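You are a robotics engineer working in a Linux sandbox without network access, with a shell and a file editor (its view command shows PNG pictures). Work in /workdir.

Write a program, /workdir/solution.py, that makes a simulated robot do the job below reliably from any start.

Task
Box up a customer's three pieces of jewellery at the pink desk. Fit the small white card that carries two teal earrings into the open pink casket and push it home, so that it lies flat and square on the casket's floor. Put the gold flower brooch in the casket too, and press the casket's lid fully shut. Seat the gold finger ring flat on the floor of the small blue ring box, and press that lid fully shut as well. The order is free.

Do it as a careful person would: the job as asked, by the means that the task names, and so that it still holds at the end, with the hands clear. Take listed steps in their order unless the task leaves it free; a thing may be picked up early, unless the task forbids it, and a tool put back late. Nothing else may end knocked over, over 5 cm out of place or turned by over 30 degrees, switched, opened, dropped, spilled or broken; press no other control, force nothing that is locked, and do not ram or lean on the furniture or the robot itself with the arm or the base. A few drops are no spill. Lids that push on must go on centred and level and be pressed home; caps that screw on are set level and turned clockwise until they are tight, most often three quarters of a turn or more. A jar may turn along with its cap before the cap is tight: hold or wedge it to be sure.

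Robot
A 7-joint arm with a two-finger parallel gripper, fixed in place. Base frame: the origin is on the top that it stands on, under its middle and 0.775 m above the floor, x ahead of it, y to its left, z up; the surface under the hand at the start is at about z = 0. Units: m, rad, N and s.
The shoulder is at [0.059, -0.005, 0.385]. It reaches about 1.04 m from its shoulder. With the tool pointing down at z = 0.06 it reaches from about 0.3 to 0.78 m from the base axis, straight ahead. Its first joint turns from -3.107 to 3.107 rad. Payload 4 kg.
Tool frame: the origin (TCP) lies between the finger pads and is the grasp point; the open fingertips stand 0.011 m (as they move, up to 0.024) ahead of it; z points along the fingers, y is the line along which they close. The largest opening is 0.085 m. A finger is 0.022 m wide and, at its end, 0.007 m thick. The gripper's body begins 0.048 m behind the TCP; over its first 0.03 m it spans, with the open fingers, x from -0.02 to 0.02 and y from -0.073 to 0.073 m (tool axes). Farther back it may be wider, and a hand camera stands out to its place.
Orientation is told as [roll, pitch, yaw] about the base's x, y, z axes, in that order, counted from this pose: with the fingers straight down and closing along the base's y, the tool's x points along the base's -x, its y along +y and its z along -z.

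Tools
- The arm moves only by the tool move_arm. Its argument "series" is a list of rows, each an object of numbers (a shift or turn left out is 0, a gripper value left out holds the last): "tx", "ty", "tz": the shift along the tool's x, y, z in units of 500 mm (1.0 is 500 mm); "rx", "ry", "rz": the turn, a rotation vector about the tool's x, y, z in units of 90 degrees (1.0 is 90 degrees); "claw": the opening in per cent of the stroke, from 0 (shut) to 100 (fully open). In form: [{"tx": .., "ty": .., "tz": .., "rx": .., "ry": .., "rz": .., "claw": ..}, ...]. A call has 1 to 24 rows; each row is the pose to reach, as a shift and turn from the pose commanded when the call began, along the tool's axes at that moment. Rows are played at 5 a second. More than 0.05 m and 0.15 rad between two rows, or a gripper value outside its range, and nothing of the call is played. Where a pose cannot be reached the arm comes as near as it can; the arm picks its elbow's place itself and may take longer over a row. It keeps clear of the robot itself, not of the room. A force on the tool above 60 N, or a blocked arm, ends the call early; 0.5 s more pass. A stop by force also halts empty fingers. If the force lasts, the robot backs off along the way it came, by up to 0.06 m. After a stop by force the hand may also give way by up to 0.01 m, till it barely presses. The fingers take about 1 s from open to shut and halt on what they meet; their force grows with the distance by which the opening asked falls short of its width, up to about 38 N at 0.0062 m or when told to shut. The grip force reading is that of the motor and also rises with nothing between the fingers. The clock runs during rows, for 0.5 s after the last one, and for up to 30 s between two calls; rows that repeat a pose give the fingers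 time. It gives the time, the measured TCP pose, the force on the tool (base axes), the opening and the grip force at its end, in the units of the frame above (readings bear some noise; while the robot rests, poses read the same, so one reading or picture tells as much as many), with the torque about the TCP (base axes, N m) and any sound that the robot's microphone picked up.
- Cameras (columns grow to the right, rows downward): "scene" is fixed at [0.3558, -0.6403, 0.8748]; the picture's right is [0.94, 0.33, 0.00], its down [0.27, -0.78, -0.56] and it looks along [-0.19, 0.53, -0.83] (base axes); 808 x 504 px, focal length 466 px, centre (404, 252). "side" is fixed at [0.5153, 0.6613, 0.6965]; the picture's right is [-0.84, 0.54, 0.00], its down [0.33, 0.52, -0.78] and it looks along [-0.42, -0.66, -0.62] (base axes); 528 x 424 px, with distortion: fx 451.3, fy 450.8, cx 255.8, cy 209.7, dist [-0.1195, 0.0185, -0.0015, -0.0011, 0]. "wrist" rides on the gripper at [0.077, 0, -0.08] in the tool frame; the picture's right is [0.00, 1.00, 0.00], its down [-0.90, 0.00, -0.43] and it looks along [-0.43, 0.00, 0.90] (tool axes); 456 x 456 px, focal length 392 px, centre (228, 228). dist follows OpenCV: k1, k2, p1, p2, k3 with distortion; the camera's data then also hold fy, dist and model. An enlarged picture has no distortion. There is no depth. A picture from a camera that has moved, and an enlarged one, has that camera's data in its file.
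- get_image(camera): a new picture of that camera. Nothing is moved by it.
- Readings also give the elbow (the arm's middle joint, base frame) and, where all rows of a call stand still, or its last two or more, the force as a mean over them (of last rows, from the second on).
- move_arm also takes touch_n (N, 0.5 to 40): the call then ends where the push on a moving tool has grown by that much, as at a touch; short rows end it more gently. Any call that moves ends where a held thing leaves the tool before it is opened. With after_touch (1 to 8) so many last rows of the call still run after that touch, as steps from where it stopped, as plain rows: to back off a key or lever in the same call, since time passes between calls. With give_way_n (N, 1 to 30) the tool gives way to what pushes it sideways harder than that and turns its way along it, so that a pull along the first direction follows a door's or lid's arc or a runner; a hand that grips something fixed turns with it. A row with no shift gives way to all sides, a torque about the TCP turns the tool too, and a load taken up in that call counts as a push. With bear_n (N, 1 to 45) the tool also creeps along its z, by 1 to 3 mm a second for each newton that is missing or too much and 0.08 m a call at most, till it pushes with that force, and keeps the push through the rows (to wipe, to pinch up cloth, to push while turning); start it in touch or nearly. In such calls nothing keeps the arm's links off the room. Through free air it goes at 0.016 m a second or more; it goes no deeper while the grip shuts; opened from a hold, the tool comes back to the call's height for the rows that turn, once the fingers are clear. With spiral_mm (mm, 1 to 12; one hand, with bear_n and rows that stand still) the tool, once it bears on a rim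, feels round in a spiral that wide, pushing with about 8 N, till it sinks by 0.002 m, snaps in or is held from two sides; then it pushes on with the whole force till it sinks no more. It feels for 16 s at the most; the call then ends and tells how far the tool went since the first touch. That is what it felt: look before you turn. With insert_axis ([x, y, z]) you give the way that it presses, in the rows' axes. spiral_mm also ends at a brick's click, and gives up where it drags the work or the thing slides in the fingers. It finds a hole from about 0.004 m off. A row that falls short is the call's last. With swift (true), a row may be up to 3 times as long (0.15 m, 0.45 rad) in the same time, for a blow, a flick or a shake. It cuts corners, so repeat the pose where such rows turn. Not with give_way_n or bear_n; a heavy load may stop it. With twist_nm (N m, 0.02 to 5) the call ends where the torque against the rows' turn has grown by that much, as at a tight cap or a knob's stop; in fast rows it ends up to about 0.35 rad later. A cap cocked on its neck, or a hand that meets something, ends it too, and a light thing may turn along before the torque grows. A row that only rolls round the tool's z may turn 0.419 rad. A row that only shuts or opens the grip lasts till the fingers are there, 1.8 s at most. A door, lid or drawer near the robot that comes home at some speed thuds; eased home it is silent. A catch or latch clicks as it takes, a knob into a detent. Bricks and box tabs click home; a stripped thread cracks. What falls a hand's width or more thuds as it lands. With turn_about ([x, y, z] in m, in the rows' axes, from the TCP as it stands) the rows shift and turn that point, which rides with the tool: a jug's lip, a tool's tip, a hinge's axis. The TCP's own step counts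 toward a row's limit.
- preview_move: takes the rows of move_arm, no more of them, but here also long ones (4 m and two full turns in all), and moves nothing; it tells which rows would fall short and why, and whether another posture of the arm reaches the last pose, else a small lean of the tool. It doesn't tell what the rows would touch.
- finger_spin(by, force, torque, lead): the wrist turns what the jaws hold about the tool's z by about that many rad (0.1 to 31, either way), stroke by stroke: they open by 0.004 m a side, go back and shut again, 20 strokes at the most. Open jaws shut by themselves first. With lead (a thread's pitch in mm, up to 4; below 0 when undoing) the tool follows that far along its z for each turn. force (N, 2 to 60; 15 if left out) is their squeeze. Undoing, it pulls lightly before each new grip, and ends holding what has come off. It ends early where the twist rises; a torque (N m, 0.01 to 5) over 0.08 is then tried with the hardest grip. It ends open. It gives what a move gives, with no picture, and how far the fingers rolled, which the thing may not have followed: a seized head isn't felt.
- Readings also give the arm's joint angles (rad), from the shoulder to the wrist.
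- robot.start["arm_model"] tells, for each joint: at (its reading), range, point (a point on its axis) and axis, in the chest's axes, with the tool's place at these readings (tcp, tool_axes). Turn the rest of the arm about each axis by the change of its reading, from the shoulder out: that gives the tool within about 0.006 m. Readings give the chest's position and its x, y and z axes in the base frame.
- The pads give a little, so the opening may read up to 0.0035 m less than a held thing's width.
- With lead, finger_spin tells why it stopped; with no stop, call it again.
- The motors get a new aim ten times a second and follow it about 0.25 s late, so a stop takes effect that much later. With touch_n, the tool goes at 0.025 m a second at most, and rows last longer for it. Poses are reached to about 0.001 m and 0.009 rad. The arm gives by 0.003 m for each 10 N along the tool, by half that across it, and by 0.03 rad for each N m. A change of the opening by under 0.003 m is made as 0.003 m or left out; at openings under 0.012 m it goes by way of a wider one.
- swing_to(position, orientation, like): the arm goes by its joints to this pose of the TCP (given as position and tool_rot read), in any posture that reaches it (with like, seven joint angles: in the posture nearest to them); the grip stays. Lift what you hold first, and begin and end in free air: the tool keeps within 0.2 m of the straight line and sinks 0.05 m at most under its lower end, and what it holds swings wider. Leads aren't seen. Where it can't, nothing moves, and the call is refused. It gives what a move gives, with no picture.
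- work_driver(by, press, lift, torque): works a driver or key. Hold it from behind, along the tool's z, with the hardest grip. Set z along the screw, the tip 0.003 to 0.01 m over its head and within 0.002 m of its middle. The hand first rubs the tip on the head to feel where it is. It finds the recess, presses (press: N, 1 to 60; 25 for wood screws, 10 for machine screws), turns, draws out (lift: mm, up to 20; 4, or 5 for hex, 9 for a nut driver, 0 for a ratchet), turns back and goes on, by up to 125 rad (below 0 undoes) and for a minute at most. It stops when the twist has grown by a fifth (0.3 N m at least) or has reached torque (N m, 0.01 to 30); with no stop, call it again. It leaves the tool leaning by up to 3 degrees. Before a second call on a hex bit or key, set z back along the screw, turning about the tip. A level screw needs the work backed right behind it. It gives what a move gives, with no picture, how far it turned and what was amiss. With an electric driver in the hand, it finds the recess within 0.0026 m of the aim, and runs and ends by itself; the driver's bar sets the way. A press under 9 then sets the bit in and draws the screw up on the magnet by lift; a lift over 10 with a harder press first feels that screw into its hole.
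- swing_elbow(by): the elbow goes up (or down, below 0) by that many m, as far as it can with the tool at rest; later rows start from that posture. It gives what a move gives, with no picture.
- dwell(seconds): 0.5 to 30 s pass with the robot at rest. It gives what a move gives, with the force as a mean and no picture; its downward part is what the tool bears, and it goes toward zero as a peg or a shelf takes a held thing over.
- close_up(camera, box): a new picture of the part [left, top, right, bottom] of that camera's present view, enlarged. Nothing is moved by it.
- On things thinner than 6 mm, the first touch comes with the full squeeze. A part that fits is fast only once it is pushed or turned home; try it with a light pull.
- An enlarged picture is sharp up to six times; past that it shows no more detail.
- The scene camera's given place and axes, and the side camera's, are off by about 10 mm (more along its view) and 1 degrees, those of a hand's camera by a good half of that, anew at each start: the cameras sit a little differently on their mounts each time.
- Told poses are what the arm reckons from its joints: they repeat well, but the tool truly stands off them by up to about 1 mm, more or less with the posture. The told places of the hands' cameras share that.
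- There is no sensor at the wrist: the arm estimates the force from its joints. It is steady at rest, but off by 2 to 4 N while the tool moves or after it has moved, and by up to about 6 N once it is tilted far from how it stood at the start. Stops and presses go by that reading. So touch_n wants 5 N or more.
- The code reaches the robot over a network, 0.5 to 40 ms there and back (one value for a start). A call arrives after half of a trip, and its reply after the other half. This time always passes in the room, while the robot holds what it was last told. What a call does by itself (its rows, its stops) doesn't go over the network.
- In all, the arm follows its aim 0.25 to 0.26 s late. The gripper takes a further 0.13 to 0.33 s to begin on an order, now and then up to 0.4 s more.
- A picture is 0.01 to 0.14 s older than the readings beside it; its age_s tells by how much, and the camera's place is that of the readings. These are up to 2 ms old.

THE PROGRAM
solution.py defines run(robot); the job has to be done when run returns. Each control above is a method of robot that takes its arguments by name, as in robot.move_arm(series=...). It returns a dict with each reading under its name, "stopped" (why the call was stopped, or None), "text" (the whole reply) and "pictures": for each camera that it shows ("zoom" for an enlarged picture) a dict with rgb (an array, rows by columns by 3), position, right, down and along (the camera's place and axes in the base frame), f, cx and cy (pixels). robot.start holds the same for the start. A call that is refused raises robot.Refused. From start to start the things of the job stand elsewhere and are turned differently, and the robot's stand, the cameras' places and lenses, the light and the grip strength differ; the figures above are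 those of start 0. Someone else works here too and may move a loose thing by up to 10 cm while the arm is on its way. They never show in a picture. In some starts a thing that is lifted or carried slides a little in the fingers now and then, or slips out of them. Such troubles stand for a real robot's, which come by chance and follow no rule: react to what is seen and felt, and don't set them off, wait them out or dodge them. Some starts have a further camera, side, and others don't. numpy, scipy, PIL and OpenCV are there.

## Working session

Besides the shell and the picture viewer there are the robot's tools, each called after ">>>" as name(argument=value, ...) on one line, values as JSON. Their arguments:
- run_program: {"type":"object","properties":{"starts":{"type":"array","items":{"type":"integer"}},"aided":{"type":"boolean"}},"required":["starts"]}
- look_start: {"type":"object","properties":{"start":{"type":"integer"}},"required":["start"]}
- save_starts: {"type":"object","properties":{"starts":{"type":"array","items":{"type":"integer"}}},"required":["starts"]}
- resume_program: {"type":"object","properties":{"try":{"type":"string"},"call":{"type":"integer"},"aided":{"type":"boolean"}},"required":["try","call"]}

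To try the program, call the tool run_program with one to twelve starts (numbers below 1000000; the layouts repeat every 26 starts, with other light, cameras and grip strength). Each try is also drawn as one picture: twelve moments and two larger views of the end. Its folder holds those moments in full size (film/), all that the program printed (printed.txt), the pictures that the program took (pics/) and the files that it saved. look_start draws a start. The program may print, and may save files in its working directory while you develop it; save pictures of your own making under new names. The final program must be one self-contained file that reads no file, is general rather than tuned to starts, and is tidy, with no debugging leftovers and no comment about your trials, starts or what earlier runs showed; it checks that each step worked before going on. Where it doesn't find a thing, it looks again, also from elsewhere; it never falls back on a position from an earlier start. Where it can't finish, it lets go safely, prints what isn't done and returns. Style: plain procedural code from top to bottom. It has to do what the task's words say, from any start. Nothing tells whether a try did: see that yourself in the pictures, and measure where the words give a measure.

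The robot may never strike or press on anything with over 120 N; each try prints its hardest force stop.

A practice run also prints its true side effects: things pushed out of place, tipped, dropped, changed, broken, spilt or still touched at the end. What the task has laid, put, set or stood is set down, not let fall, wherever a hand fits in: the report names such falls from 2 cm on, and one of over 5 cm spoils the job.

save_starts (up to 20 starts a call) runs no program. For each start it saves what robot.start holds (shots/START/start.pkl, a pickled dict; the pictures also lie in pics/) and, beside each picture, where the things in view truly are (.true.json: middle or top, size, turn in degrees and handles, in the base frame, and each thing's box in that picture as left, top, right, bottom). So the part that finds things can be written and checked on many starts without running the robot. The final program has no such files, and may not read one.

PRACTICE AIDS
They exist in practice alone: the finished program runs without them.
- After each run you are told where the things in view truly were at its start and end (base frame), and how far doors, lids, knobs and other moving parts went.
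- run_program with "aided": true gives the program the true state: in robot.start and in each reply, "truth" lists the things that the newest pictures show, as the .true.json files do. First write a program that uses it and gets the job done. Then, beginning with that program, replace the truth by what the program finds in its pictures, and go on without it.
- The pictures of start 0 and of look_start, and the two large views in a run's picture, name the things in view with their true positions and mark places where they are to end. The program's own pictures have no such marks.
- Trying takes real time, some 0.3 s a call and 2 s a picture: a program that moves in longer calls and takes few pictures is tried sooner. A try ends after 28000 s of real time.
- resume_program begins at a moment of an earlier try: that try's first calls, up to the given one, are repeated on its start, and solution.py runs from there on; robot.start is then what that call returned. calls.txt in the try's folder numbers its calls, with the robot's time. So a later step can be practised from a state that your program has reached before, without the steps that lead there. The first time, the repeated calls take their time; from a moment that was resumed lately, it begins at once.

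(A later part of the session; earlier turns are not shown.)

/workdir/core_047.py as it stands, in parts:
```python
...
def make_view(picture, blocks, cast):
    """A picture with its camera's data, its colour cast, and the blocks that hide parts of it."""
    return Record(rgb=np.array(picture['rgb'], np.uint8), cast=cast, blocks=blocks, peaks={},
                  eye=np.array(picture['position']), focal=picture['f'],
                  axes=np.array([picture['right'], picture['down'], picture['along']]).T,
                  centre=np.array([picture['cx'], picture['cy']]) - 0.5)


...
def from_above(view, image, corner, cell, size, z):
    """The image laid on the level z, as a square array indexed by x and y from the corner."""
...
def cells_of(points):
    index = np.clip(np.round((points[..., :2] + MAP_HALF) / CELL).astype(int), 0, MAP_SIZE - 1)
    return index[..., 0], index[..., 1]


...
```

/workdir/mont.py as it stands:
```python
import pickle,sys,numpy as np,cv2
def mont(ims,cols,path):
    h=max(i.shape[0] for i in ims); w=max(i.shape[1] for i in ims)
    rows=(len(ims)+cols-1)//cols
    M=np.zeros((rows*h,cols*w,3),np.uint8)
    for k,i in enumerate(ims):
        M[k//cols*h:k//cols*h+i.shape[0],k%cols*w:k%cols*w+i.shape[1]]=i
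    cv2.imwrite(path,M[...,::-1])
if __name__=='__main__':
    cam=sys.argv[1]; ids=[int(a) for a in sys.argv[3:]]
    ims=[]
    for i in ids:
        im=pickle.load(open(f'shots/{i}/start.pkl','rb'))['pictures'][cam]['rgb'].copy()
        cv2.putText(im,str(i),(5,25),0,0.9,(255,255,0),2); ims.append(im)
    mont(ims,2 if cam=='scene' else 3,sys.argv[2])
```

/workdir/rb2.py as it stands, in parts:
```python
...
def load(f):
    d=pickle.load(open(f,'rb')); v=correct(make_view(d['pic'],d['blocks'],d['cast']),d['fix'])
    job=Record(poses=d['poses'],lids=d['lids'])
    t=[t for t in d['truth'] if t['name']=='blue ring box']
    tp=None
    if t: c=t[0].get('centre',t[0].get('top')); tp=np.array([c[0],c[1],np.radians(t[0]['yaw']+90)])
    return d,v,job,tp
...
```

```bash
cd /workdir && cat > mz.py <<'E'
import sys,pickle,numpy as np,cv2,glob
from core_047 import *
from mont import mont
ims=[]
x0,y0=float(sys.argv[1]),float(sys.argv[2])
for r in sys.argv[3:]:
    m=pickle.load(open('runs/%s/map.pkl'%r,'rb'))
    i,j=cells_of(np.array([x0,y0]))
    for c in (m['carved'],m['heights'][0]):
        im=cv2.applyColorMap(np.clip(c/0.24*255,0,255).astype(np.uint8),cv2.COLORMAP_JET)[...,::-1].copy()
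        e=cv2.morphologyEx(m['desk'].astype(np.uint8),cv2.MORPH_GRADIENT,np.ones((2,2),np.uint8))>0; im[e]=255
        im[i,j]=255,0,255
        im=cv2.resize(im[i-40:i+40,j-40:j+40][::-1,::-1],None,fx=5,fy=5,interpolation=cv2.INTER_NEAREST); ims.append(im)
    best=None
    for f in sorted(glob.glob('runs/%s/v*.pkl'%r)):
        p=pickle.load(open(f,'rb'))
        if p['kind']!='get_image': continue
        v=make_view(p['pic'],[],0); d=np.linalg.norm(v.eye[:2]-[x0,y0])
        if best is None or d<best[0]: best=d,v
    v=best[1]
    ims.append(np.dstack([from_above(v,v.rgb[...,k].astype(np.float32),(x0-0.16,y0-0.16),0.0008,400,0) for k in range(3)]).astype(np.uint8)[::-1,::-1].copy())
mont(ims,3,'v/a.png')
E
python3 mz.py 0.335 -0.467 050_start503 050_start277
```

```text
(no output)
```

View /workdir/v/a.png

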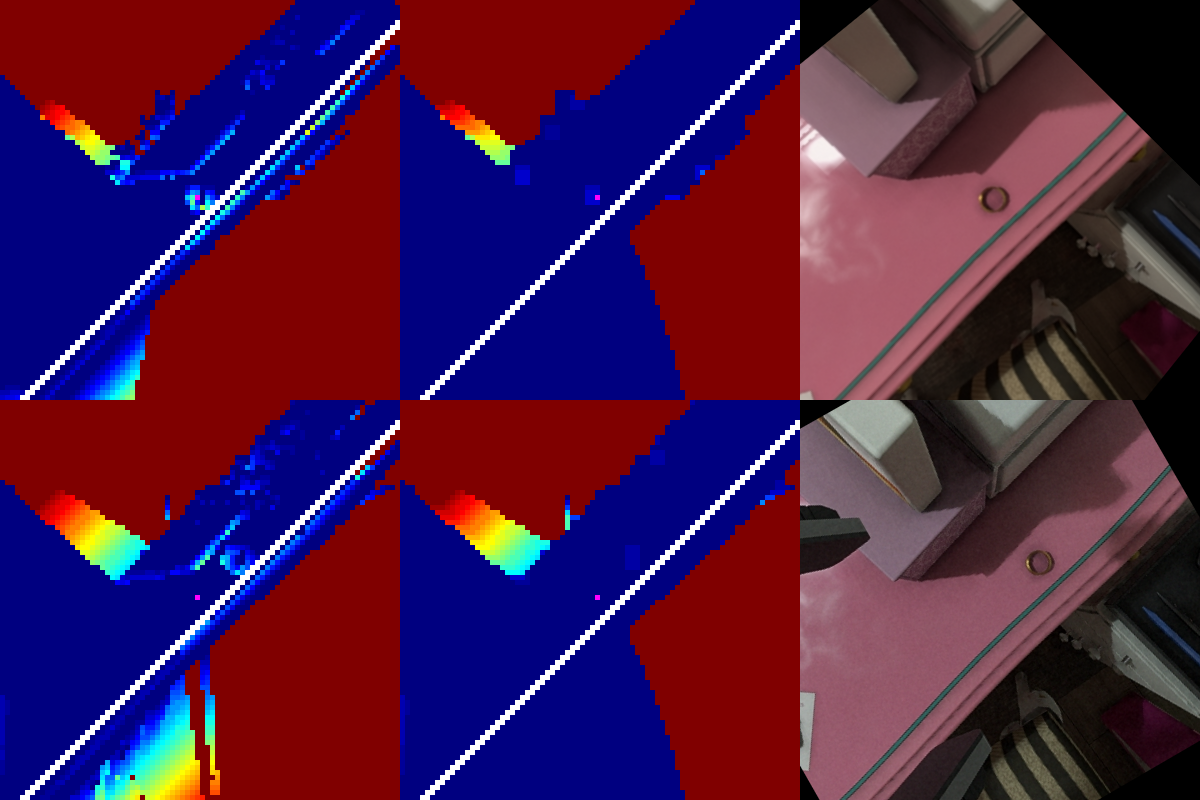

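```bash
cd /workdir && ls && cat build.sh && ./build.sh && awk 'length>120' core.py && cmp core.py solution.py; wc -l solution.py && cp solution.py sol_051.py && diff <(cat sol_047.py) solution.py | head -150
```

```text
base.py
build.sh
cal0.py
cal1.py
cal2.py
cal3.py
cc.py
cc2.py
cf.py
ck.py
core.py
core_047.py
cv.py
cv2_.py
e1.py
e2.py
e3.py
e4.py
e5.py
ed.py
ef.py
emp.py
ev.py
fe.py
fg.py
h1.py
h2.py
h3.py
h4.py
h5.py
hm.py
hs.py
hz.py
lay.py
lg.sh
log.txt
mm.py
mont.py
mp.py
mt.py
mt2.py
mt3.py
mt4.py
mz.py
oc.py
or1.py
ov.py
p1.py
p2.py
pics
plan.py
pv.py
qs.py
rb.py
rb2.py
rb3.py
runs
rz.py
s2.py
shots
slips.py
sol_038.py
sol_047.py
solution.py
src
src_023
src_032
src_038
src_041
src_044
src_047
src_050
st.py
start0
summ.py
sv.py
t1.py
t2.py
t3.py
t4.py
t5.py
t6.py
t7.py
t8.py
tint.npy
tl.py
tn.py
tv.py
uw.py
v
w2.py
w3.py
w4.py
ways.py
ways_new.txt
ways_new2.txt
ways_old.txt
wb.py
#!/bin/bash
cd /workdir; cat src/[a-f]_*.py > core.py
if [ "$1" = dev ]; then cat core.py src/z_dev.py $2 > solution.py; else cp core.py solution.py; fi
python3 -c "import solution"
1689 solution.py
209,214c209,220
< def make_view(picture, blocks, cast):
<     """A picture with its camera's data, its colour cast, and the blocks that hide parts of it."""
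<     return Record(rgb=np.array(picture['rgb'], np.uint8), cast=cast, blocks=blocks, peaks={},
<                   eye=np.array(picture['position']), focal=picture['f'],
<                   axes=np.array([picture['right'], picture['down'], picture['along']]).T,
<                   centre=np.array([picture['cx'], picture['cy']]) - 0.5)
---
> def mounted(view, fix):
>     """Put a view's camera in its place on the tool, shifted and turned as the calibration has it."""
>     view.eye = view.tcp + view.tool @ (LENS + fix[:3])
>     view.axes = view.tool @ Rotation.from_rotvec(fix[3:]).as_matrix() @ LENS_AXES
>     return view
> 
> 
> def make_view(job, picture):
>     """A wrist picture with its camera's data, its colour cast, and the blocks that hide parts of it."""
>     view = Record(rgb=np.array(picture['rgb'], np.uint8), cast=job.cast, blocks=hand_blocks(job), peaks={},
>                   tcp=job.tcp, tool=job.tool, focal=picture['f'], centre=np.array([picture['cx'], picture['cy']]) - 0.5)
>     return mounted(view, job.fix)
289a296
>     lens = Record(tcp=np.zeros(3), tool=np.eye(3), focal=views[0].focal, centre=views[0].centre)
292,294c299
<         lens = Record(eye=LENS + fix[:3], axes=Rotation.from_rotvec(fix[3:]).as_matrix() @ LENS_AXES,
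<                       focal=views[0].focal, centre=views[0].centre)
<         off = ndimage.map_coordinates(distance, project(lens, outline).T[::-1], order=1, mode='nearest')
---
>         off = ndimage.map_coordinates(distance, project(mounted(lens, fix), outline).T[::-1], order=1, mode='nearest')
305,312d309
< def correct(view, fix):
<     """Move a wrist view's camera to where the calibration puts it."""
<     tool = view.axes @ LENS_AXES.T
<     view.eye = view.eye + tool @ fix[:3]
<     view.axes = tool @ Rotation.from_rotvec(fix[3:]).as_matrix() @ LENS_AXES
<     return view
< 
< 
918,919c915
<     picture = job.robot.get_image(camera='wrist')['pictures']['wrist']
<     return correct(make_view(picture, hand_blocks(job), job.cast), job.fix)
---
>     return make_view(job, job.robot.get_image(camera='wrist')['pictures']['wrist'])
932,933c928,929
<     lens = Record(eye=job.tcp + job.tool @ LENS, axes=job.tool @ LENS_AXES, focal=first.focal, centre=first.centre)
<     pixels = project(correct(lens, job.fix), points)
---
>     lens = Record(tcp=job.tcp, tool=job.tool, focal=first.focal, centre=first.centre)
>     pixels = project(mounted(lens, job.fix), points)
937,938c933,934
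<     picture = job.robot.close_up(camera='wrist', box=[left, top, left + size, top + size])['pictures']['zoom']
<     return correct(make_view(picture, hand_blocks(job), job.cast), job.fix)
---
>     reply = job.robot.close_up(camera='wrist', box=[left, top, left + size, top + size])
>     return make_view(job, reply['pictures']['zoom'])
966c962
<         correct(view, job.fix)
---
>         mounted(view, job.fix)
```

>>> run_program(starts=[600,601,602,603,604,605,606,607,608,609,610,611])

```text
start 600: the program ran to its end; ended at 274 s after 195 calls; force stops 0; side effects: none; picture: runs/051_start600/film.png
truly, at the start (base frame, m): drop earring card middle [0.229, -0.235, 0.005], turned 21.0 degrees; pink trinket casket top [0.283, -0.099, 0.024], turned -45.0 degrees; flower brooch middle [0.332, 0.0, 0.005], turned 57.0 degrees; pink trinket casket lid middle [0.327, -0.055, 0.078], turned to 100.0 degrees (shut 0.0, open 100.0); finger ring middle [0.34, -0.339, 0.003], turned -164.0 degrees; blue ring box top [0.403, -0.191, 0.012], turned -135.0 degrees; blue ring box lid middle [0.431, -0.219, 0.043], turned to 100.0 degrees (shut 0.0, open 100.0); church picture tile middle [0.431, -0.384, 0.14], turned -133.0 degrees; cash register one key middle [0.47, -0.463, 0.129], slid to -0.0 (shut 0.0, open 0.003); cash register two key middle [0.5, -0.492, 0.129], slid to -0.0 (shut 0.0, open 0.003); cash register four key middle [0.5, -0.433, 0.142], slid to -0.0 (shut 0.0, open 0.003); cash register five key middle [0.529, -0.462, 0.142], slid to -0.0 (shut 0.0, open 0.003); cash register three key middle [0.529, -0.521, 0.129], slid to -0.0 (shut 0.0, open 0.003); cash register seven key middle [0.53, -0.403, 0.155], slid to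 -0.0 (shut 0.0, open 0.003); cash register six key middle [0.559, -0.492, 0.142], slid to -0.0 (shut 0.0, open 0.003); cash register eight key middle [0.559, -0.433, 0.155], slid to -0.0 (shut 0.0, open 0.003)
truly, at the end (base frame, m): drop earring card middle [0.29, -0.107, 0.029], turned -45.0 degrees; pink trinket casket top [0.283, -0.099, 0.024], turned -45.0 degrees; flower brooch middle [0.255, -0.076, 0.029], turned -158.0 degrees; pink trinket casket lid middle [0.282, -0.099, 0.057], turned to -0.0 degrees (shut 0.0, open 100.0); finger ring middle [0.404, -0.192, 0.015], turned -132.0 degrees; blue ring box top [0.403, -0.191, 0.012], turned -135.0 degrees; blue ring box lid middle [0.403, -0.191, 0.033], turned to -0.0 degrees (shut 0.0, open 100.0); trinket casket middle [0.283, -0.099, 0.02], turned -45.0 degrees; card terminal ok key middle [0.389, -0.031, 0.02], slid to -0.0 (shut 0.0, open 0.003); ring box middle [0.403, -0.191, 0.01], turned -135.0 degrees; card terminal middle [0.442, -0.046, 0.021], turned -127.0 degrees; marker cap middle [0.497, 0.114, 0.164], turned -135.0 degrees; size marker middle [0.411, 0.05, 0.009], turned -85.0 degrees; owl picture tile middle [0.509, -0.306, 0.14], turned -138.0 degrees; hand gel cap middle [0.569, -0.11, 0.097], turned -135.0 degrees; size marker middle [0.455, 0.026, 0.009], turned -115.0 degrees
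truly, parts that move: pink trinket casket lid turns from 0 (shut) to 100 (open) degrees: 100 at the start, -0 to 100 on the way, -0 at the end; blue ring box lid turns from 0 (shut) to 100 (open) degrees: 100 at the start, -0 to 100 on the way, -0 at the end; cash register one key slides from 0 (shut) to 3 (open) mm: -0 at the start, -0 to -0 on the way, -0 at the end; cash register two key slides from 0 (shut) to 3 (open) mm: -0 at the start, -0 to -0 on the way, -0 at the end; cash register four key slides from 0 (shut) to 3 (open) mm: -0 at the start, -0 to -0 on the way, -0 at the end; cash register five key slides from 0 (shut) to 3 (open) mm: -0 at the start, -0 to -0 on the way, -0 at the end; cash register three key slides from 0 (shut) to 3 (open) mm: -0 at the start, -0 to -0 on the way, -0 at the end; cash register seven key slides from 0 (shut) to 3 (open) mm: -0 at the start, -0 to -0 on the way, -0 at the end
All three pieces are packed and both lids are shut.

start 601: the program ran to its end; ended at 300 s after 220 calls; force stops 0; side effects: none; picture: runs/051_start601/film.png
truly, at the start (base frame, m): drop earring card middle [0.359, -0.484, 0.005], turned 120.0 degrees; pink trinket casket top [0.283, -0.099, 0.024], turned -45.0 degrees; flower brooch middle [0.354, 0.028, 0.005], turned 19.0 degrees; pink trinket casket lid middle [0.327, -0.055, 0.078], turned to 100.0 degrees (shut 0.0, open 100.0); finger ring middle [0.311, -0.332, 0.003], turned 135.0 degrees; blue ring box top [0.403, -0.191, 0.012], turned -135.0 degrees; blue ring box lid middle [0.431, -0.219, 0.043], turned to 100.0 degrees (shut 0.0, open 100.0); church picture tile middle [0.431, -0.384, 0.14], turned -133.0 degrees; cash register one key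 middle [0.47, -0.463, 0.129], slid to -0.0 (shut 0.0, open 0.003); cash register four key middle [0.5, -0.433, 0.142], slid to -0.0 (shut 0.0, open 0.003); cash register two key middle [0.5, -0.492, 0.129], slid to -0.0 (shut 0.0, open 0.003); cash register five key middle [0.529, -0.462, 0.142], slid to -0.0 (shut 0.0, open 0.003); cash register seven key middle [0.53, -0.403, 0.155], slid to -0.0 (shut 0.0, open 0.003); cash register three key middle [0.529, -0.521, 0.129], slid to -0.0 (shut 0.0, open 0.003); owl picture tile middle [0.509, -0.306, 0.14], turned -138.0 degrees; cash register eight key middle [0.559, -0.433, 0.155], slid to -0.0 (shut 0.0, open 0.003)
truly, at the end (base frame, m): drop earring card middle [0.291, -0.107, 0.029], turned 136.0 degrees; pink trinket casket top [0.283, -0.099, 0.024], turned -45.0 degrees; flower brooch middle [0.26, -0.074, 0.029], turned -112.0 degrees; pink trinket casket lid middle [0.283, -0.099, 0.057], turned to -0.0 degrees (shut 0.0, open 100.0); finger ring middle [0.403, -0.191, 0.015], turned 151.0 degrees; blue ring box top [0.403, -0.191, 0.012], turned -135.0 degrees; blue ring box lid middle [0.403, -0.19, 0.033], turned to -0.0 degrees (shut 0.0, open 100.0); trinket casket middle [0.283, -0.099, 0.02], turned -45.0 degrees; card terminal ok key middle [0.389, -0.031, 0.02], slid to -0.0 (shut 0.0, open 0.003); ring box middle [0.403, -0.191, 0.01], turned -135.0 degrees; card terminal middle [0.442, -0.046, 0.021], turned -127.0 degrees; marker cap middle [0.497, 0.114, 0.164], turned -135.0 degrees; owl picture tile middle [0.509, -0.306, 0.14], turned -138.0 degrees; size marker middle [0.411, 0.05, 0.009], turned -85.0 degrees; hand gel cap middle [0.569, -0.11, 0.097], turned -135.0 degrees; size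 marker middle [0.455, 0.026, 0.009], turned -115.0 degrees
truly, parts that move: pink trinket casket lid turns from 0 (shut) to 100 (open) degrees: 100 at the start, -0 to 100 on the way, -0 at the end; blue ring box lid turns from 0 (shut) to 100 (open) degrees: 100 at the start, -0 to 100 on the way, -0 at the end; cash register one key slides from 0 (shut) to 3 (open) mm: -0 at the start, -0 to -0 on the way, -0 at the end; cash register four key slides from 0 (shut) to 3 (open) mm: -0 at the start, -0 to -0 on the way, -0 at the end; cash register two key slides from 0 (shut) to 3 (open) mm: -0 at the start, -0 to -0 on the way, -0 at the end; cash register five key slides from 0 (shut) to 3 (open) mm: -0 at the start, -0 to -0 on the way, -0 at the end; cash register seven key slides from 0 (shut) to 3 (open) mm: -0 at the start, -0 to -0 on the way, -0 at the end; cash register three key slides from 0 (shut) to 3 (open) mm: -0 at the start, -0 to -0 on the way, -0 at the end
pack: the ring slipped out of the fingers
All three pieces are packed and both lids are shut.

start 602: the program ran to its end; ended at 251 s after 176 calls; force stops 0; side effects: none; picture: runs/051_start602/film.png
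truly, at the start (base frame, m): drop earring card middle [-0.002, -0.328, 0.005], turned -108.0 degrees; pink trinket casket top [0.13, -0.27, 0.024], turned -90.0 degrees; flower brooch middle [0.172, 0.052, 0.005], turned 118.0 degrees; pink trinket casket lid middle [0.193, -0.27, 0.078], turned to 100.0 degrees (shut 0.0, open 100.0); finger ring middle [0.077, -0.391, 0.003], turned 172.0 degrees; blue ring box top [0.15, -0.42, 0.012], turned 180.0 degrees; blue ring box lid middle [0.15, -0.46, 0.043], turned to 100.0 degrees (shut 0.0, open 100.0); marker cap middle [0.432, -0.271, 0.164], turned -180.0 degrees; pompom pen middle [0.467, -0.251, 0.103], turned -180.0 degrees; pencil middle [0.46, -0.285, 0.079], turned -180.0 degrees; marker pen middle [0.432, -0.271, 0.087], turned -180.0 degrees; pen pot middle [0.452, -0.263, 0.055], turned -180.0 degrees; wire bead necklace middle [0.433, -0.476, 0.163], turned 110.0 degrees; wire bead necklace middle [0.497, -0.506, 0.181], turned 20.0 degrees; lattice basket middle [0.437, -0.163, 0.061], turned -180.0 degrees; wire bead necklace middle [0.476, -0.513, 0.181], turned 20.0 degrees
truly, at the end (base frame, m): drop earring card middle [0.129, -0.281, 0.029], turned -90.0 degrees; pink trinket casket top [0.13, -0.269, 0.024], turned -90.0 degrees; flower brooch middle [0.132, -0.234, 0.029], turned -65.0 degrees; pink trinket casket lid middle [0.13, -0.269, 0.057], turned to -0.0 degrees (shut 0.0, open 100.0); finger ring middle [0.15, -0.42, 0.015], turned -179.0 degrees; blue ring box top [0.15, -0.42, 0.012], turned -180.0 degrees; blue ring box lid middle [0.15, -0.42, 0.033], turned to -0.0 degrees (shut 0.0, open 100.0); trinket casket middle [0.13, -0.269, 0.02], turned -90.0 degrees; card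 terminal ok key middle [0.253, -0.297, 0.02], slid to -0.0 (shut 0.0, open 0.003); ring box middle [0.15, -0.42, 0.01], turned -180.0 degrees; card terminal middle [0.28, -0.345, 0.021], turned -172.0 degrees; marker cap middle [0.432, -0.271, 0.164], turned -180.0 degrees; size marker middle [0.326, -0.256, 0.009], turned -130.0 degrees; owl picture tile middle [0.143, -0.576, 0.14], turned 177.0 degrees; hand gel cap middle [0.324, -0.48, 0.097], turned 180.0 degrees; size marker middle [0.34, -0.303, 0.009], turned -160.0 degrees
truly, parts that move: pink trinket casket lid turns from 0 (shut) to 100 (open) degrees: 100 at the start, -0 to 100 on the way, -0 at the end; blue ring box lid turns from 0 (shut) to 100 (open) degrees: 100 at the start, -0 to 100 on the way, -0 at the end; card terminal ok key slides from 0 (shut) to 3 (open) mm: -0 at the start, -0 to -0 on the way, -0 at the end; cash register seven key slides from 0 (shut) to 3 (open) mm: -0 at the start, -0 to -0 on the way, -0 at the end; cash register four key slides from 0 (shut) to 3 (open) mm: -0 at the start, -0 to -0 on the way, -0 at the end; cash register one key slides from 0 (shut) to 3 (open) mm: -0 at the start, -0 to -0 on the way, -0 at the end; pink desk middle drawer slides from 0 (shut) to 220 (open) mm: 0 at the start, 0 to 0 on the way, 0 at the end; pink desk upper left drawer slides from 0 (shut) to 220 (open) mm: 0 at the start, 0 to 0 on the way, 0 at the end
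All three pieces are packed and both lids are shut.

start 603: the program ran to its end; ended at 362 s after 262 calls; force stops 0; side effects: none; picture: runs/051_start603/film.png
truly, at the start (base frame, m): drop earring card middle [0.226, -0.248, 0.005], turned -135.0 degrees; pink trinket casket top [0.283, -0.099, 0.024], turned -45.0 degrees; flower brooch middle [0.238, 0.109, 0.005], turned 36.0 degrees; pink trinket casket lid middle [0.327, -0.055, 0.078], turned to 100.0 degrees (shut 0.0, open 100.0); finger ring middle [0.446, -0.231, 0.003], turned -58.0 degrees; blue ring box top [0.403, -0.191, 0.012], turned -135.0 degrees; blue ring box lid middle [0.431, -0.219, 0.043], turned to 100.0 degrees (shut 0.0, open 100.0); church picture tile middle [0.431, -0.384, 0.14], turned -133.0 degrees; owl picture tile middle [0.509, -0.306, 0.14], turned -138.0 degrees; cash register seven key middle [0.53, -0.403, 0.155], slid to -0.0 (shut 0.0, open 0.003); cash register four key middle [0.5, -0.433, 0.142], slid to -0.0 (shut 0.0, open 0.003); cash register one key middle [0.47, -0.463, 0.129], slid to -0.0 (shut 0.0, open 0.003); lace box lid middle [0.492, -0.306, 0.082], turned -133.0 degrees; cash register eight key middle [0.559, -0.433, 0.155], slid to -0.0 (shut 0.0, open 0.003); cash register five key middle [0.529, -0.462, 0.142], slid to -0.0 (shut 0.0, open 0.003); cash register two key middle [0.5, -0.492, 0.129], slid to -0.0 (shut 0.0, open 0.003)
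truly, at the end (base frame, m): drop earring card middle [0.291, -0.108, 0.029], turned 134.0 degrees; pink trinket casket top [0.283, -0.099, 0.024], turned -45.0 degrees; flower brooch middle [0.261, -0.075, 0.029], turned -68.0 degrees; pink trinket casket lid middle [0.283, -0.099, 0.057], turned to -0.0 degrees (shut 0.0, open 100.0); finger ring middle [0.392, -0.179, 0.015], turned 162.0 degrees; blue ring box top [0.388, -0.178, 0.012], turned -133.0 degrees; blue ring box lid middle [0.388, -0.178, 0.033], turned to -0.0 degrees (shut 0.0, open 100.0); trinket casket middle [0.283, -0.099, 0.02], turned -45.0 degrees; card terminal ok key middle [0.389, -0.031, 0.02], slid to -0.0 (shut 0.0, open 0.003); ring box middle [0.388, -0.178, 0.01], turned -133.0 degrees; card terminal middle [0.442, -0.046, 0.021], turned -127.0 degrees; marker cap middle [0.497, 0.114, 0.164], turned -135.0 degrees; owl picture tile middle [0.509, -0.306, 0.14], turned -138.0 degrees; size marker middle [0.411, 0.05, 0.009], turned -85.0 degrees; hand gel cap middle [0.569, -0.11, 0.097], turned -135.0 degrees; size marker middle [0.455, 0.026, 0.009], turned -115.0 degrees
truly, parts that move: pink trinket casket lid turns from 0 (shut) to 100 (open) degrees: 100 at the start, -0 to 100 on the way, -0 at the end; blue ring box lid turns from 0 (shut) to 100 (open) degrees: 100 at the start, -0 to 100 on the way, -0 at the end; cash register seven key slides from 0 (shut) to 3 (open) mm: -0 at the start, -0 to -0 on the way, -0 at the end; cash register four key slides from 0 (shut) to 3 (open) mm: -0 at the start, -0 to -0 on the way, -0 at the end; cash register one key slides from 0 (shut) to 3 (open) mm: -0 at the start, -0 to -0 on the way, -0 at the end; cash register eight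 key slides from 0 (shut) to 3 (open) mm: -0 at the start, -0 to -0 on the way, -0 at the end; cash register five key slides from 0 (shut) to 3 (open) mm: -0 at the start, -0 to -0 on the way, -0 at the end; cash register two key slides from 0 (shut) to 3 (open) mm: -0 at the start, -0 to -0 on the way, -0 at the end
All three pieces are packed and both lids are shut.

start 604: the program ran to its end; ended at 264 s after 195 calls; force stops 0; side effects: none; picture: runs/051_start604/film.png
truly, at the start (base frame, m): drop earring card middle [0.021, -0.197, 0.005], turned 95.0 degrees; pink trinket casket top [0.13, -0.27, 0.024], turned -90.0 degrees; flower brooch middle [0.186, -0.157, 0.005], turned 92.0 degrees; pink trinket casket lid middle [0.193, -0.27, 0.078], turned to 100.0 degrees (shut 0.0, open 100.0); finger ring middle [0.03, -0.253, 0.003], turned 24.0 degrees; blue ring box top [0.15, -0.42, 0.012], turned 180.0 degrees; blue ring box lid middle [0.15, -0.46, 0.043], turned to 100.0 degrees (shut 0.0, open 100.0); owl picture tile middle [0.143, -0.576, 0.14], turned 177.0 degrees; church picture tile middle [0.033, -0.576, 0.14], turned -178.0 degrees; lace box lid middle [0.132, -0.564, 0.082], turned -178.0 degrees; rose picture tile middle [0.253, -0.576, 0.14], turned -172.0 degrees; cash register seven key middle [0.089, -0.66, 0.155], slid to -0.0 (shut 0.0, open 0.003); cash register four key middle [0.047, -0.66, 0.142], slid to -0.0 (shut 0.0, open 0.003); cash register one key middle [0.005, -0.66, 0.129], slid to -0.0 (shut 0.0, open 0.003); lace-covered box middle [0.132, -0.564, 0.041], turned -178.0 degrees; ring box middle [0.15, -0.42, 0.01], turned 180.0 degrees
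truly, at the end (base frame, m): drop earring card middle [0.129, -0.281, 0.029], turned 90.0 degrees; pink trinket casket top [0.13, -0.27, 0.024], turned -90.0 degrees; flower brooch middle [0.132, -0.234, 0.029], turned -110.0 degrees; pink trinket casket lid middle [0.13, -0.27, 0.057], turned to -0.0 degrees (shut 0.0, open 100.0); finger ring middle [0.15, -0.42, 0.015], turned -49.0 degrees; blue ring box top [0.15, -0.42, 0.012], turned 180.0 degrees; blue ring box lid middle [0.15, -0.42, 0.033], turned to -0.0 degrees (shut 0.0, open 100.0); trinket casket middle [0.13, -0.27, 0.02], turned -90.0 degrees; card terminal ok key middle [0.253, -0.297, 0.02], slid to -0.0 (shut 0.0, open 0.003); ring box middle [0.15, -0.42, 0.01], turned 180.0 degrees; card terminal middle [0.28, -0.345, 0.021], turned -172.0 degrees; marker cap middle [0.432, -0.271, 0.164], turned 180.0 degrees; owl picture tile middle [0.143, -0.576, 0.14], turned 177.0 degrees; size marker middle [0.326, -0.256, 0.009], turned -130.0 degrees; hand gel cap middle [0.324, -0.48, 0.097], turned 180.0 degrees; size marker middle [0.34, -0.303, 0.009], turned -160.0 degrees
truly, parts that move: pink trinket casket lid turns from 0 (shut) to 100 (open) degrees: 100 at the start, -0 to 100 on the way, -0 at the end; blue ring box lid turns from 0 (shut) to 100 (open) degrees: 100 at the start, -0 to 100 on the way, -0 at the end; cash register seven key slides from 0 (shut) to 3 (open) mm: -0 at the start, -0 to -0 on the way, -0 at the end; cash register four key slides from 0 (shut) to 3 (open) mm: -0 at the start, -0 to -0 on the way, -0 at the end; cash register one key slides from 0 (shut) to 3 (open) mm: -0 at the start, -0 to -0 on the way, -0 at the end; cash register eight key slides from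 0 (shut) to 3 (open) mm: -0 at the start, -0 to -0 on the way, -0 at the end; cash register five key slides from 0 (shut) to 3 (open) mm: -0 at the start, -0 to -0 on the way, -0 at the end; card terminal ok key slides from 0 (shut) to 3 (open) mm: -0 at the start, -0 to -0 on the way, -0 at the end
All three pieces are packed and both lids are shut.

start 605: the program ran to its end; ended at 261 s after 186 calls; force stops 0; side effects: none; picture: runs/051_start605/film.png
truly, at the start (base frame, m): drop earring card middle [0.023, -0.336, 0.005], turned -94.0 degrees; pink trinket casket top [0.13, -0.27, 0.024], turned -90.0 degrees; flower brooch middle [0.214, 0.046, 0.005], turned 0.0 degrees; pink trinket casket lid middle [0.193, -0.27, 0.078], turned to 100.0 degrees (shut 0.0, open 100.0); finger ring middle [0.037, -0.259, 0.003], turned 18.0 degrees; blue ring box top [0.15, -0.42, 0.012], turned 180.0 degrees; blue ring box lid middle [0.15, -0.46, 0.043], turned to 100.0 degrees (shut 0.0, open 100.0); wire bead necklace middle [0.433, -0.476, 0.163], turned 110.0 degrees; wire bead necklace middle [0.423, -0.533, 0.172], turned -160.0 degrees; wire bead necklace middle [0.403, -0.54, 0.163], turned -160.0 degrees; hand gel cap middle [0.324, -0.48, 0.097], turned 180.0 degrees; wire bead necklace middle [0.476, -0.514, 0.181], turned 20.0 degrees; wire bead necklace middle [0.497, -0.506, 0.181], turned 20.0 degrees; marker cap middle [0.432, -0.271, 0.164], turned 180.0 degrees; wire bead necklace middle [0.467, -0.57, 0.172], turned -70.0 degrees; rose picture tile middle [0.253, -0.576, 0.14], turned -172.0 degrees
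truly, at the end (base frame, m): drop earring card middle [0.13, -0.277, 0.029], turned -90.0 degrees; pink trinket casket top [0.131, -0.265, 0.024], turned -91.0 degrees; flower brooch middle [0.133, -0.23, 0.029], turned -149.0 degrees; pink trinket casket lid middle [0.131, -0.265, 0.057], turned to -0.0 degrees (shut 0.0, open 100.0); finger ring middle [0.15, -0.42, 0.015], turned -44.0 degrees; blue ring box top [0.15, -0.42, 0.012], turned 180.0 degrees; blue ring box lid middle [0.15, -0.42, 0.033], turned to -0.0 degrees (shut 0.0, open 100.0); trinket casket middle [0.131, -0.265, 0.02], turned -91.0 degrees; card terminal ok key middle [0.253, -0.297, 0.02], slid to -0.0 (shut 0.0, open 0.003); ring box middle [0.15, -0.42, 0.01], turned 180.0 degrees; card terminal middle [0.28, -0.345, 0.021], turned -172.0 degrees; marker cap middle [0.432, -0.271, 0.164], turned 180.0 degrees; size marker middle [0.326, -0.256, 0.009], turned -130.0 degrees; owl picture tile middle [0.143, -0.576, 0.14], turned 177.0 degrees; hand gel cap middle [0.324, -0.48, 0.097], turned 180.0 degrees; size marker middle [0.34, -0.303, 0.009], turned -160.0 degrees
truly, parts that move: pink trinket casket lid turns from 0 (shut) to 100 (open) degrees: 100 at the start, -0 to 100 on the way, -0 at the end; blue ring box lid turns from 0 (shut) to 100 (open) degrees: 100 at the start, -0 to 100 on the way, -0 at the end; card terminal ok key slides from 0 (shut) to 3 (open) mm: -0 at the start, -0 to -0 on the way, -0 at the end; cash register seven key slides from 0 (shut) to 3 (open) mm: -0 at the start, -0 to -0 on the way, -0 at the end; cash register four key slides from 0 (shut) to 3 (open) mm: -0 at the start, -0 to -0 on the way, -0 at the end; cash register one key slides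 from 0 (shut) to 3 (open) mm: -0 at the start, -0 to -0 on the way, -0 at the end; cash register five key slides from 0 (shut) to 3 (open) mm: -0 at the start, -0 to -0 on the way, -0 at the end; cash register two key slides from 0 (shut) to 3 (open) mm: -0 at the start, -0 to -0 on the way, -0 at the end
All three pieces are packed and both lids are shut.

start 606: the program ran to its end; ended at 254 s after 184 calls; force stops 0; side effects: none; picture: runs/051_start606/film.png
truly, at the start (base frame, m): drop earring card middle [0.306, -0.458, 0.005], turned 167.0 degrees; pink trinket casket top [0.283, -0.099, 0.024], turned -45.0 degrees; flower brooch middle [0.229, 0.034, 0.005], turned -40.0 degrees; pink trinket casket lid middle [0.327, -0.055, 0.078], turned to 100.0 degrees (shut 0.0, open 100.0); finger ring middle [0.221, -0.221, 0.003], turned -56.0 degrees; blue ring box top [0.403, -0.191, 0.012], turned -135.0 degrees; blue ring box lid middle [0.431, -0.219, 0.043], turned to 100.0 degrees (shut 0.0, open 100.0); church picture tile middle [0.431, -0.384, 0.14], turned -133.0 degrees; cash register one key middle [0.47, -0.463, 0.129], slid to -0.0 (shut 0.0, open 0.003); cash register four key middle [0.5, -0.433, 0.142], slid to -0.0 (shut 0.0, open 0.003); owl picture tile middle [0.509, -0.306, 0.14], turned -138.0 degrees; cash register seven key middle [0.53, -0.403, 0.155], slid to -0.0 (shut 0.0, open 0.003); cash register two key middle [0.5, -0.492, 0.129], slid to -0.0 (shut 0.0, open 0.003); cash register five key middle [0.529, -0.462, 0.142], slid to -0.0 (shut 0.0, open 0.003); lace box lid middle [0.492, -0.306, 0.082], turned -133.0 degrees; cash register eight key middle [0.559, -0.433, 0.155], slid to -0.0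 (shut 0.0, open 0.003)
truly, at the end (base frame, m): drop earring card middle [0.292, -0.108, 0.029], turned 135.0 degrees; pink trinket casket top [0.283, -0.099, 0.024], turned -45.0 degrees; flower brooch middle [0.261, -0.076, 0.029], turned -158.0 degrees; pink trinket casket lid middle [0.283, -0.099, 0.057], turned to -0.0 degrees (shut 0.0, open 100.0); finger ring middle [0.402, -0.191, 0.015], turned -16.0 degrees; blue ring box top [0.404, -0.191, 0.012], turned -135.0 degrees; blue ring box lid middle [0.403, -0.191, 0.033], turned to -0.0 degrees (shut 0.0, open 100.0); trinket casket middle [0.283, -0.099, 0.02], turned -45.0 degrees; card terminal ok key middle [0.389, -0.031, 0.02], slid to -0.0 (shut 0.0, open 0.003); ring box middle [0.404, -0.191, 0.01], turned -135.0 degrees; card terminal middle [0.442, -0.046, 0.021], turned -127.0 degrees; marker cap middle [0.497, 0.114, 0.164], turned -135.0 degrees; owl picture tile middle [0.509, -0.306, 0.14], turned -138.0 degrees; size marker middle [0.411, 0.05, 0.009], turned -85.0 degrees; hand gel cap middle [0.569, -0.11, 0.097], turned -135.0 degrees; size marker middle [0.455, 0.026, 0.009], turned -115.0 degrees
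truly, parts that move: pink trinket casket lid turns from 0 (shut) to 100 (open) degrees: 100 at the start, -0 to 100 on the way, -0 at the end; blue ring box lid turns from 0 (shut) to 100 (open) degrees: 100 at the start, -0 to 100 on the way, -0 at the end; cash register one key slides from 0 (shut) to 3 (open) mm: -0 at the start, -0 to -0 on the way, -0 at the end; cash register four key slides from 0 (shut) to 3 (open) mm: -0 at the start, -0 to -0 on the way, -0 at the end; cash register seven key slides from 0 (shut) to 3 (open) mm: -0 at the start, -0 to -0 on the way, -0 at the end; cash register two key slides from 0 (shut) to 3 (open) mm: -0 at the start, -0 to -0 on the way, -0 at the end; cash register five key slides from 0 (shut) to 3 (open) mm: -0 at the start, -0 to -0 on the way, -0 at the end; cash register eight key slides from 0 (shut) to 3 (open) mm: -0 at the start, -0 to -0 on the way, -0 at the end
All three pieces are packed and both lids are shut.

start 607: the program ran to its end; ended at 279 s after 185 calls; force stops 0; side effects: none; picture: runs/051_start607/film.png
truly, at the start (base frame, m): drop earring card middle [0.149, -0.3, 0.005], turned -163.0 degrees; pink trinket casket top [0.283, -0.099, 0.024], turned -45.0 degrees; flower brooch middle [0.356, 0.088, 0.005], turned -61.0 degrees; pink trinket casket lid middle [0.327, -0.055, 0.078], turned to 100.0 degrees (shut 0.0, open 100.0); finger ring middle [0.335, -0.467, 0.003], turned 56.0 degrees; blue ring box top [0.403, -0.191, 0.012], turned -135.0 degrees; blue ring box lid middle [0.431, -0.219, 0.043], turned to 100.0 degrees (shut 0.0, open 100.0); owl picture tile middle [0.509, -0.306, 0.14], turned -138.0 degrees; rose picture tile middle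 [0.586, -0.229, 0.14], turned -127.0 degrees; church picture tile middle [0.431, -0.384, 0.14], turned -133.0 degrees; cash register seven key middle [0.53, -0.403, 0.155], slid to -0.0 (shut 0.0, open 0.003); cash register four key middle [0.5, -0.433, 0.142], slid to -0.0 (shut 0.0, open 0.003); lace box lid middle [0.492, -0.306, 0.082], turned -133.0 degrees; cash register eight key middle [0.559, -0.433, 0.155], slid to -0.0 (shut 0.0, open 0.003); cash register five key middle [0.529, -0.462, 0.142], slid to -0.0 (shut 0.0, open 0.003); cash register one key middle [0.47, -0.463, 0.129], slid to -0.0 (shut 0.0, open 0.003)
truly, at the end (base frame, m): drop earring card middle [0.291, -0.108, 0.029], turned 135.0 degrees; pink trinket casket top [0.283, -0.099, 0.024], turned -45.0 degrees; flower brooch middle [0.258, -0.074, 0.029], turned -105.0 degrees; pink trinket casket lid middle [0.283, -0.099, 0.057], turned to -0.0 degrees (shut 0.0, open 100.0); finger ring middle [0.403, -0.194, 0.015], turned 45.0 degrees; blue ring box top [0.402, -0.192, 0.012], turned -135.0 degrees; blue ring box lid middle [0.402, -0.192, 0.033], turned to -0.0 degrees (shut 0.0, open 100.0); trinket casket middle [0.283, -0.099, 0.02], turned -45.0 degrees; card terminal ok key middle [0.389, -0.031, 0.02], slid to -0.0 (shut 0.0, open 0.003); ring box middle [0.402, -0.192, 0.01], turned -135.0 degrees; card terminal middle [0.442, -0.046, 0.021], turned -127.0 degrees; marker cap middle [0.497, 0.114, 0.164], turned -135.0 degrees; owl picture tile middle [0.509, -0.306, 0.14], turned -138.0 degrees; size marker middle [0.411, 0.05, 0.009], turned -85.0 degrees; hand gel cap middle [0.569, -0.11, 0.097], turned -135.0 degrees; size marker middle [0.455, 0.026, 0.009], turned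 -115.0 degrees
truly, parts that move: pink trinket casket lid turns from 0 (shut) to 100 (open) degrees: 100 at the start, -0 to 100 on the way, -0 at the end; blue ring box lid turns from 0 (shut) to 100 (open) degrees: 100 at the start, -0 to 100 on the way, -0 at the end; cash register seven key slides from 0 (shut) to 3 (open) mm: -0 at the start, -0 to -0 on the way, -0 at the end; cash register four key slides from 0 (shut) to 3 (open) mm: -0 at the start, -0 to -0 on the way, -0 at the end; cash register eight key slides from 0 (shut) to 3 (open) mm: -0 at the start, -0 to -0 on the way, -0 at the end; cash register five key slides from 0 (shut) to 3 (open) mm: -0 at the start, -0 to -0 on the way, -0 at the end; cash register one key slides from 0 (shut) to 3 (open) mm: -0 at the start, -0 to -0 on the way, -0 at the end; card terminal ok key slides from 0 (shut) to 3 (open) mm: -0 at the start, -0 to -0 on the way, -0 at the end
All three pieces are packed and both lids are shut.

start 608: the program ran to its end; ended at 288 s after 210 calls; force stops 0; side effects: none; picture: runs/051_start608/film.png
truly, at the start (base frame, m): drop earring card middle [0.316, -0.262, 0.005], turned 145.0 degrees; pink trinket casket top [0.283, -0.099, 0.024], turned -45.0 degrees; flower brooch middle [0.294, 0.181, 0.005], turned 44.0 degrees; pink trinket casket lid middle [0.327, -0.055, 0.078], turned to 100.0 degrees (shut 0.0, open 100.0); finger ring middle [0.263, -0.226, 0.003], turned 102.0 degrees; blue ring box top [0.403, -0.191, 0.012], turned -135.0 degrees; blue ring box lid middle [0.431, -0.219, 0.043], turned to 100.0 degrees (shut 0.0, open 100.0); church picture tile middle [0.431, -0.384, 0.14], turned -133.0 degrees; cash register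 one key middle [0.47, -0.463, 0.129], slid to -0.0 (shut 0.0, open 0.003); cash register four key middle [0.5, -0.433, 0.142], slid to -0.0 (shut 0.0, open 0.003); cash register two key middle [0.499, -0.492, 0.129], slid to -0.0 (shut 0.0, open 0.003); cash register seven key middle [0.529, -0.403, 0.155], slid to -0.0 (shut 0.0, open 0.003); cash register five key middle [0.529, -0.462, 0.142], slid to -0.0 (shut 0.0, open 0.003); cash register eight key middle [0.559, -0.433, 0.155], slid to -0.0 (shut 0.0, open 0.003); cash register three key middle [0.529, -0.521, 0.129], slid to -0.0 (shut 0.0, open 0.003); owl picture tile middle [0.509, -0.306, 0.14], turned -138.0 degrees
truly, at the end (base frame, m): drop earring card middle [0.289, -0.106, 0.029], turned 136.0 degrees; pink trinket casket top [0.282, -0.098, 0.024], turned -45.0 degrees; flower brooch middle [0.256, -0.075, 0.029], turned -46.0 degrees; pink trinket casket lid middle [0.282, -0.098, 0.057], turned to -0.0 degrees (shut 0.0, open 100.0); finger ring middle [0.401, -0.19, 0.015], turned 140.0 degrees; blue ring box top [0.403, -0.191, 0.012], turned -134.0 degrees; blue ring box lid middle [0.403, -0.191, 0.033], turned to -0.0 degrees (shut 0.0, open 100.0); trinket casket middle [0.282, -0.098, 0.02], turned -45.0 degrees; card terminal ok key middle [0.389, -0.031, 0.02], slid to -0.0 (shut 0.0, open 0.003); ring box middle [0.403, -0.191, 0.01], turned -134.0 degrees; card terminal middle [0.442, -0.046, 0.021], turned -127.0 degrees; marker cap middle [0.497, 0.114, 0.164], turned -135.0 degrees; owl picture tile middle [0.509, -0.306, 0.14], turned -138.0 degrees; size marker middle [0.411, 0.05, 0.009], turned -85.0 degrees; hand gel cap middle [0.569, -0.111, 0.097], turned -135.0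 degrees; size marker middle [0.455, 0.026, 0.009], turned -115.0 degrees
truly, parts that move: pink trinket casket lid turns from 0 (shut) to 100 (open) degrees: 100 at the start, -0 to 100 on the way, -0 at the end; blue ring box lid turns from 0 (shut) to 100 (open) degrees: 100 at the start, -0 to 100 on the way, -0 at the end; cash register one key slides from 0 (shut) to 3 (open) mm: -0 at the start, -0 to -0 on the way, -0 at the end; cash register four key slides from 0 (shut) to 3 (open) mm: -0 at the start, -0 to -0 on the way, -0 at the end; cash register two key slides from 0 (shut) to 3 (open) mm: -0 at the start, -0 to -0 on the way, -0 at the end; cash register seven key slides from 0 (shut) to 3 (open) mm: -0 at the start, -0 to -0 on the way, -0 at the end; cash register five key slides from 0 (shut) to 3 (open) mm: -0 at the start, -0 to -0 on the way, -0 at the end; cash register eight key slides from 0 (shut) to 3 (open) mm: -0 at the start, -0 to -0 on the way, -0 at the end
pack: the fingers met something over the brooch
All three pieces are packed and both lids are shut.

start 609: the program ran to its end; ended at 294 s after 213 calls; force stops 0; side effects: none; picture: runs/051_start609/film.png
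truly, at the start (base frame, m): drop earring card middle [0.281, -0.347, 0.005], turned 52.0 degrees; pink trinket casket top [0.283, -0.099, 0.024], turned -45.0 degrees; flower brooch middle [0.271, 0.291, 0.005], turned -82.0 degrees; pink trinket casket lid middle [0.327, -0.055, 0.078], turned to 100.0 degrees (shut 0.0, open 100.0); finger ring middle [0.187, -0.218, 0.003], turned -121.0 degrees; blue ring box top [0.403, -0.191, 0.012], turned -135.0 degrees; blue ring box lid middle [0.431, -0.219, 0.043], turned to 100.0 degrees (shut 0.0, open 100.0); wire bead necklace middle [0.643, -0.03, 0.163], turned 155.0 degrees; wire bead necklace middle [0.676, -0.077, 0.172], turned -115.0 degrees; wire bead necklace middle [0.667, -0.097, 0.163], turned -115.0 degrees; wire bead necklace middle [0.7, -0.026, 0.181], turned 65.0 degrees; marker cap middle [0.497, 0.114, 0.164], turned -135.0 degrees; hand gel cap middle [0.569, -0.11, 0.097], turned -135.0 degrees; wire bead necklace middle [0.709, -0.006, 0.181], turned 65.0 degrees; wire bead necklace middle [0.733, -0.073, 0.172], turned -25.0 degrees; pompom pen middle [0.508, 0.153, 0.103], turned -135.0 degrees
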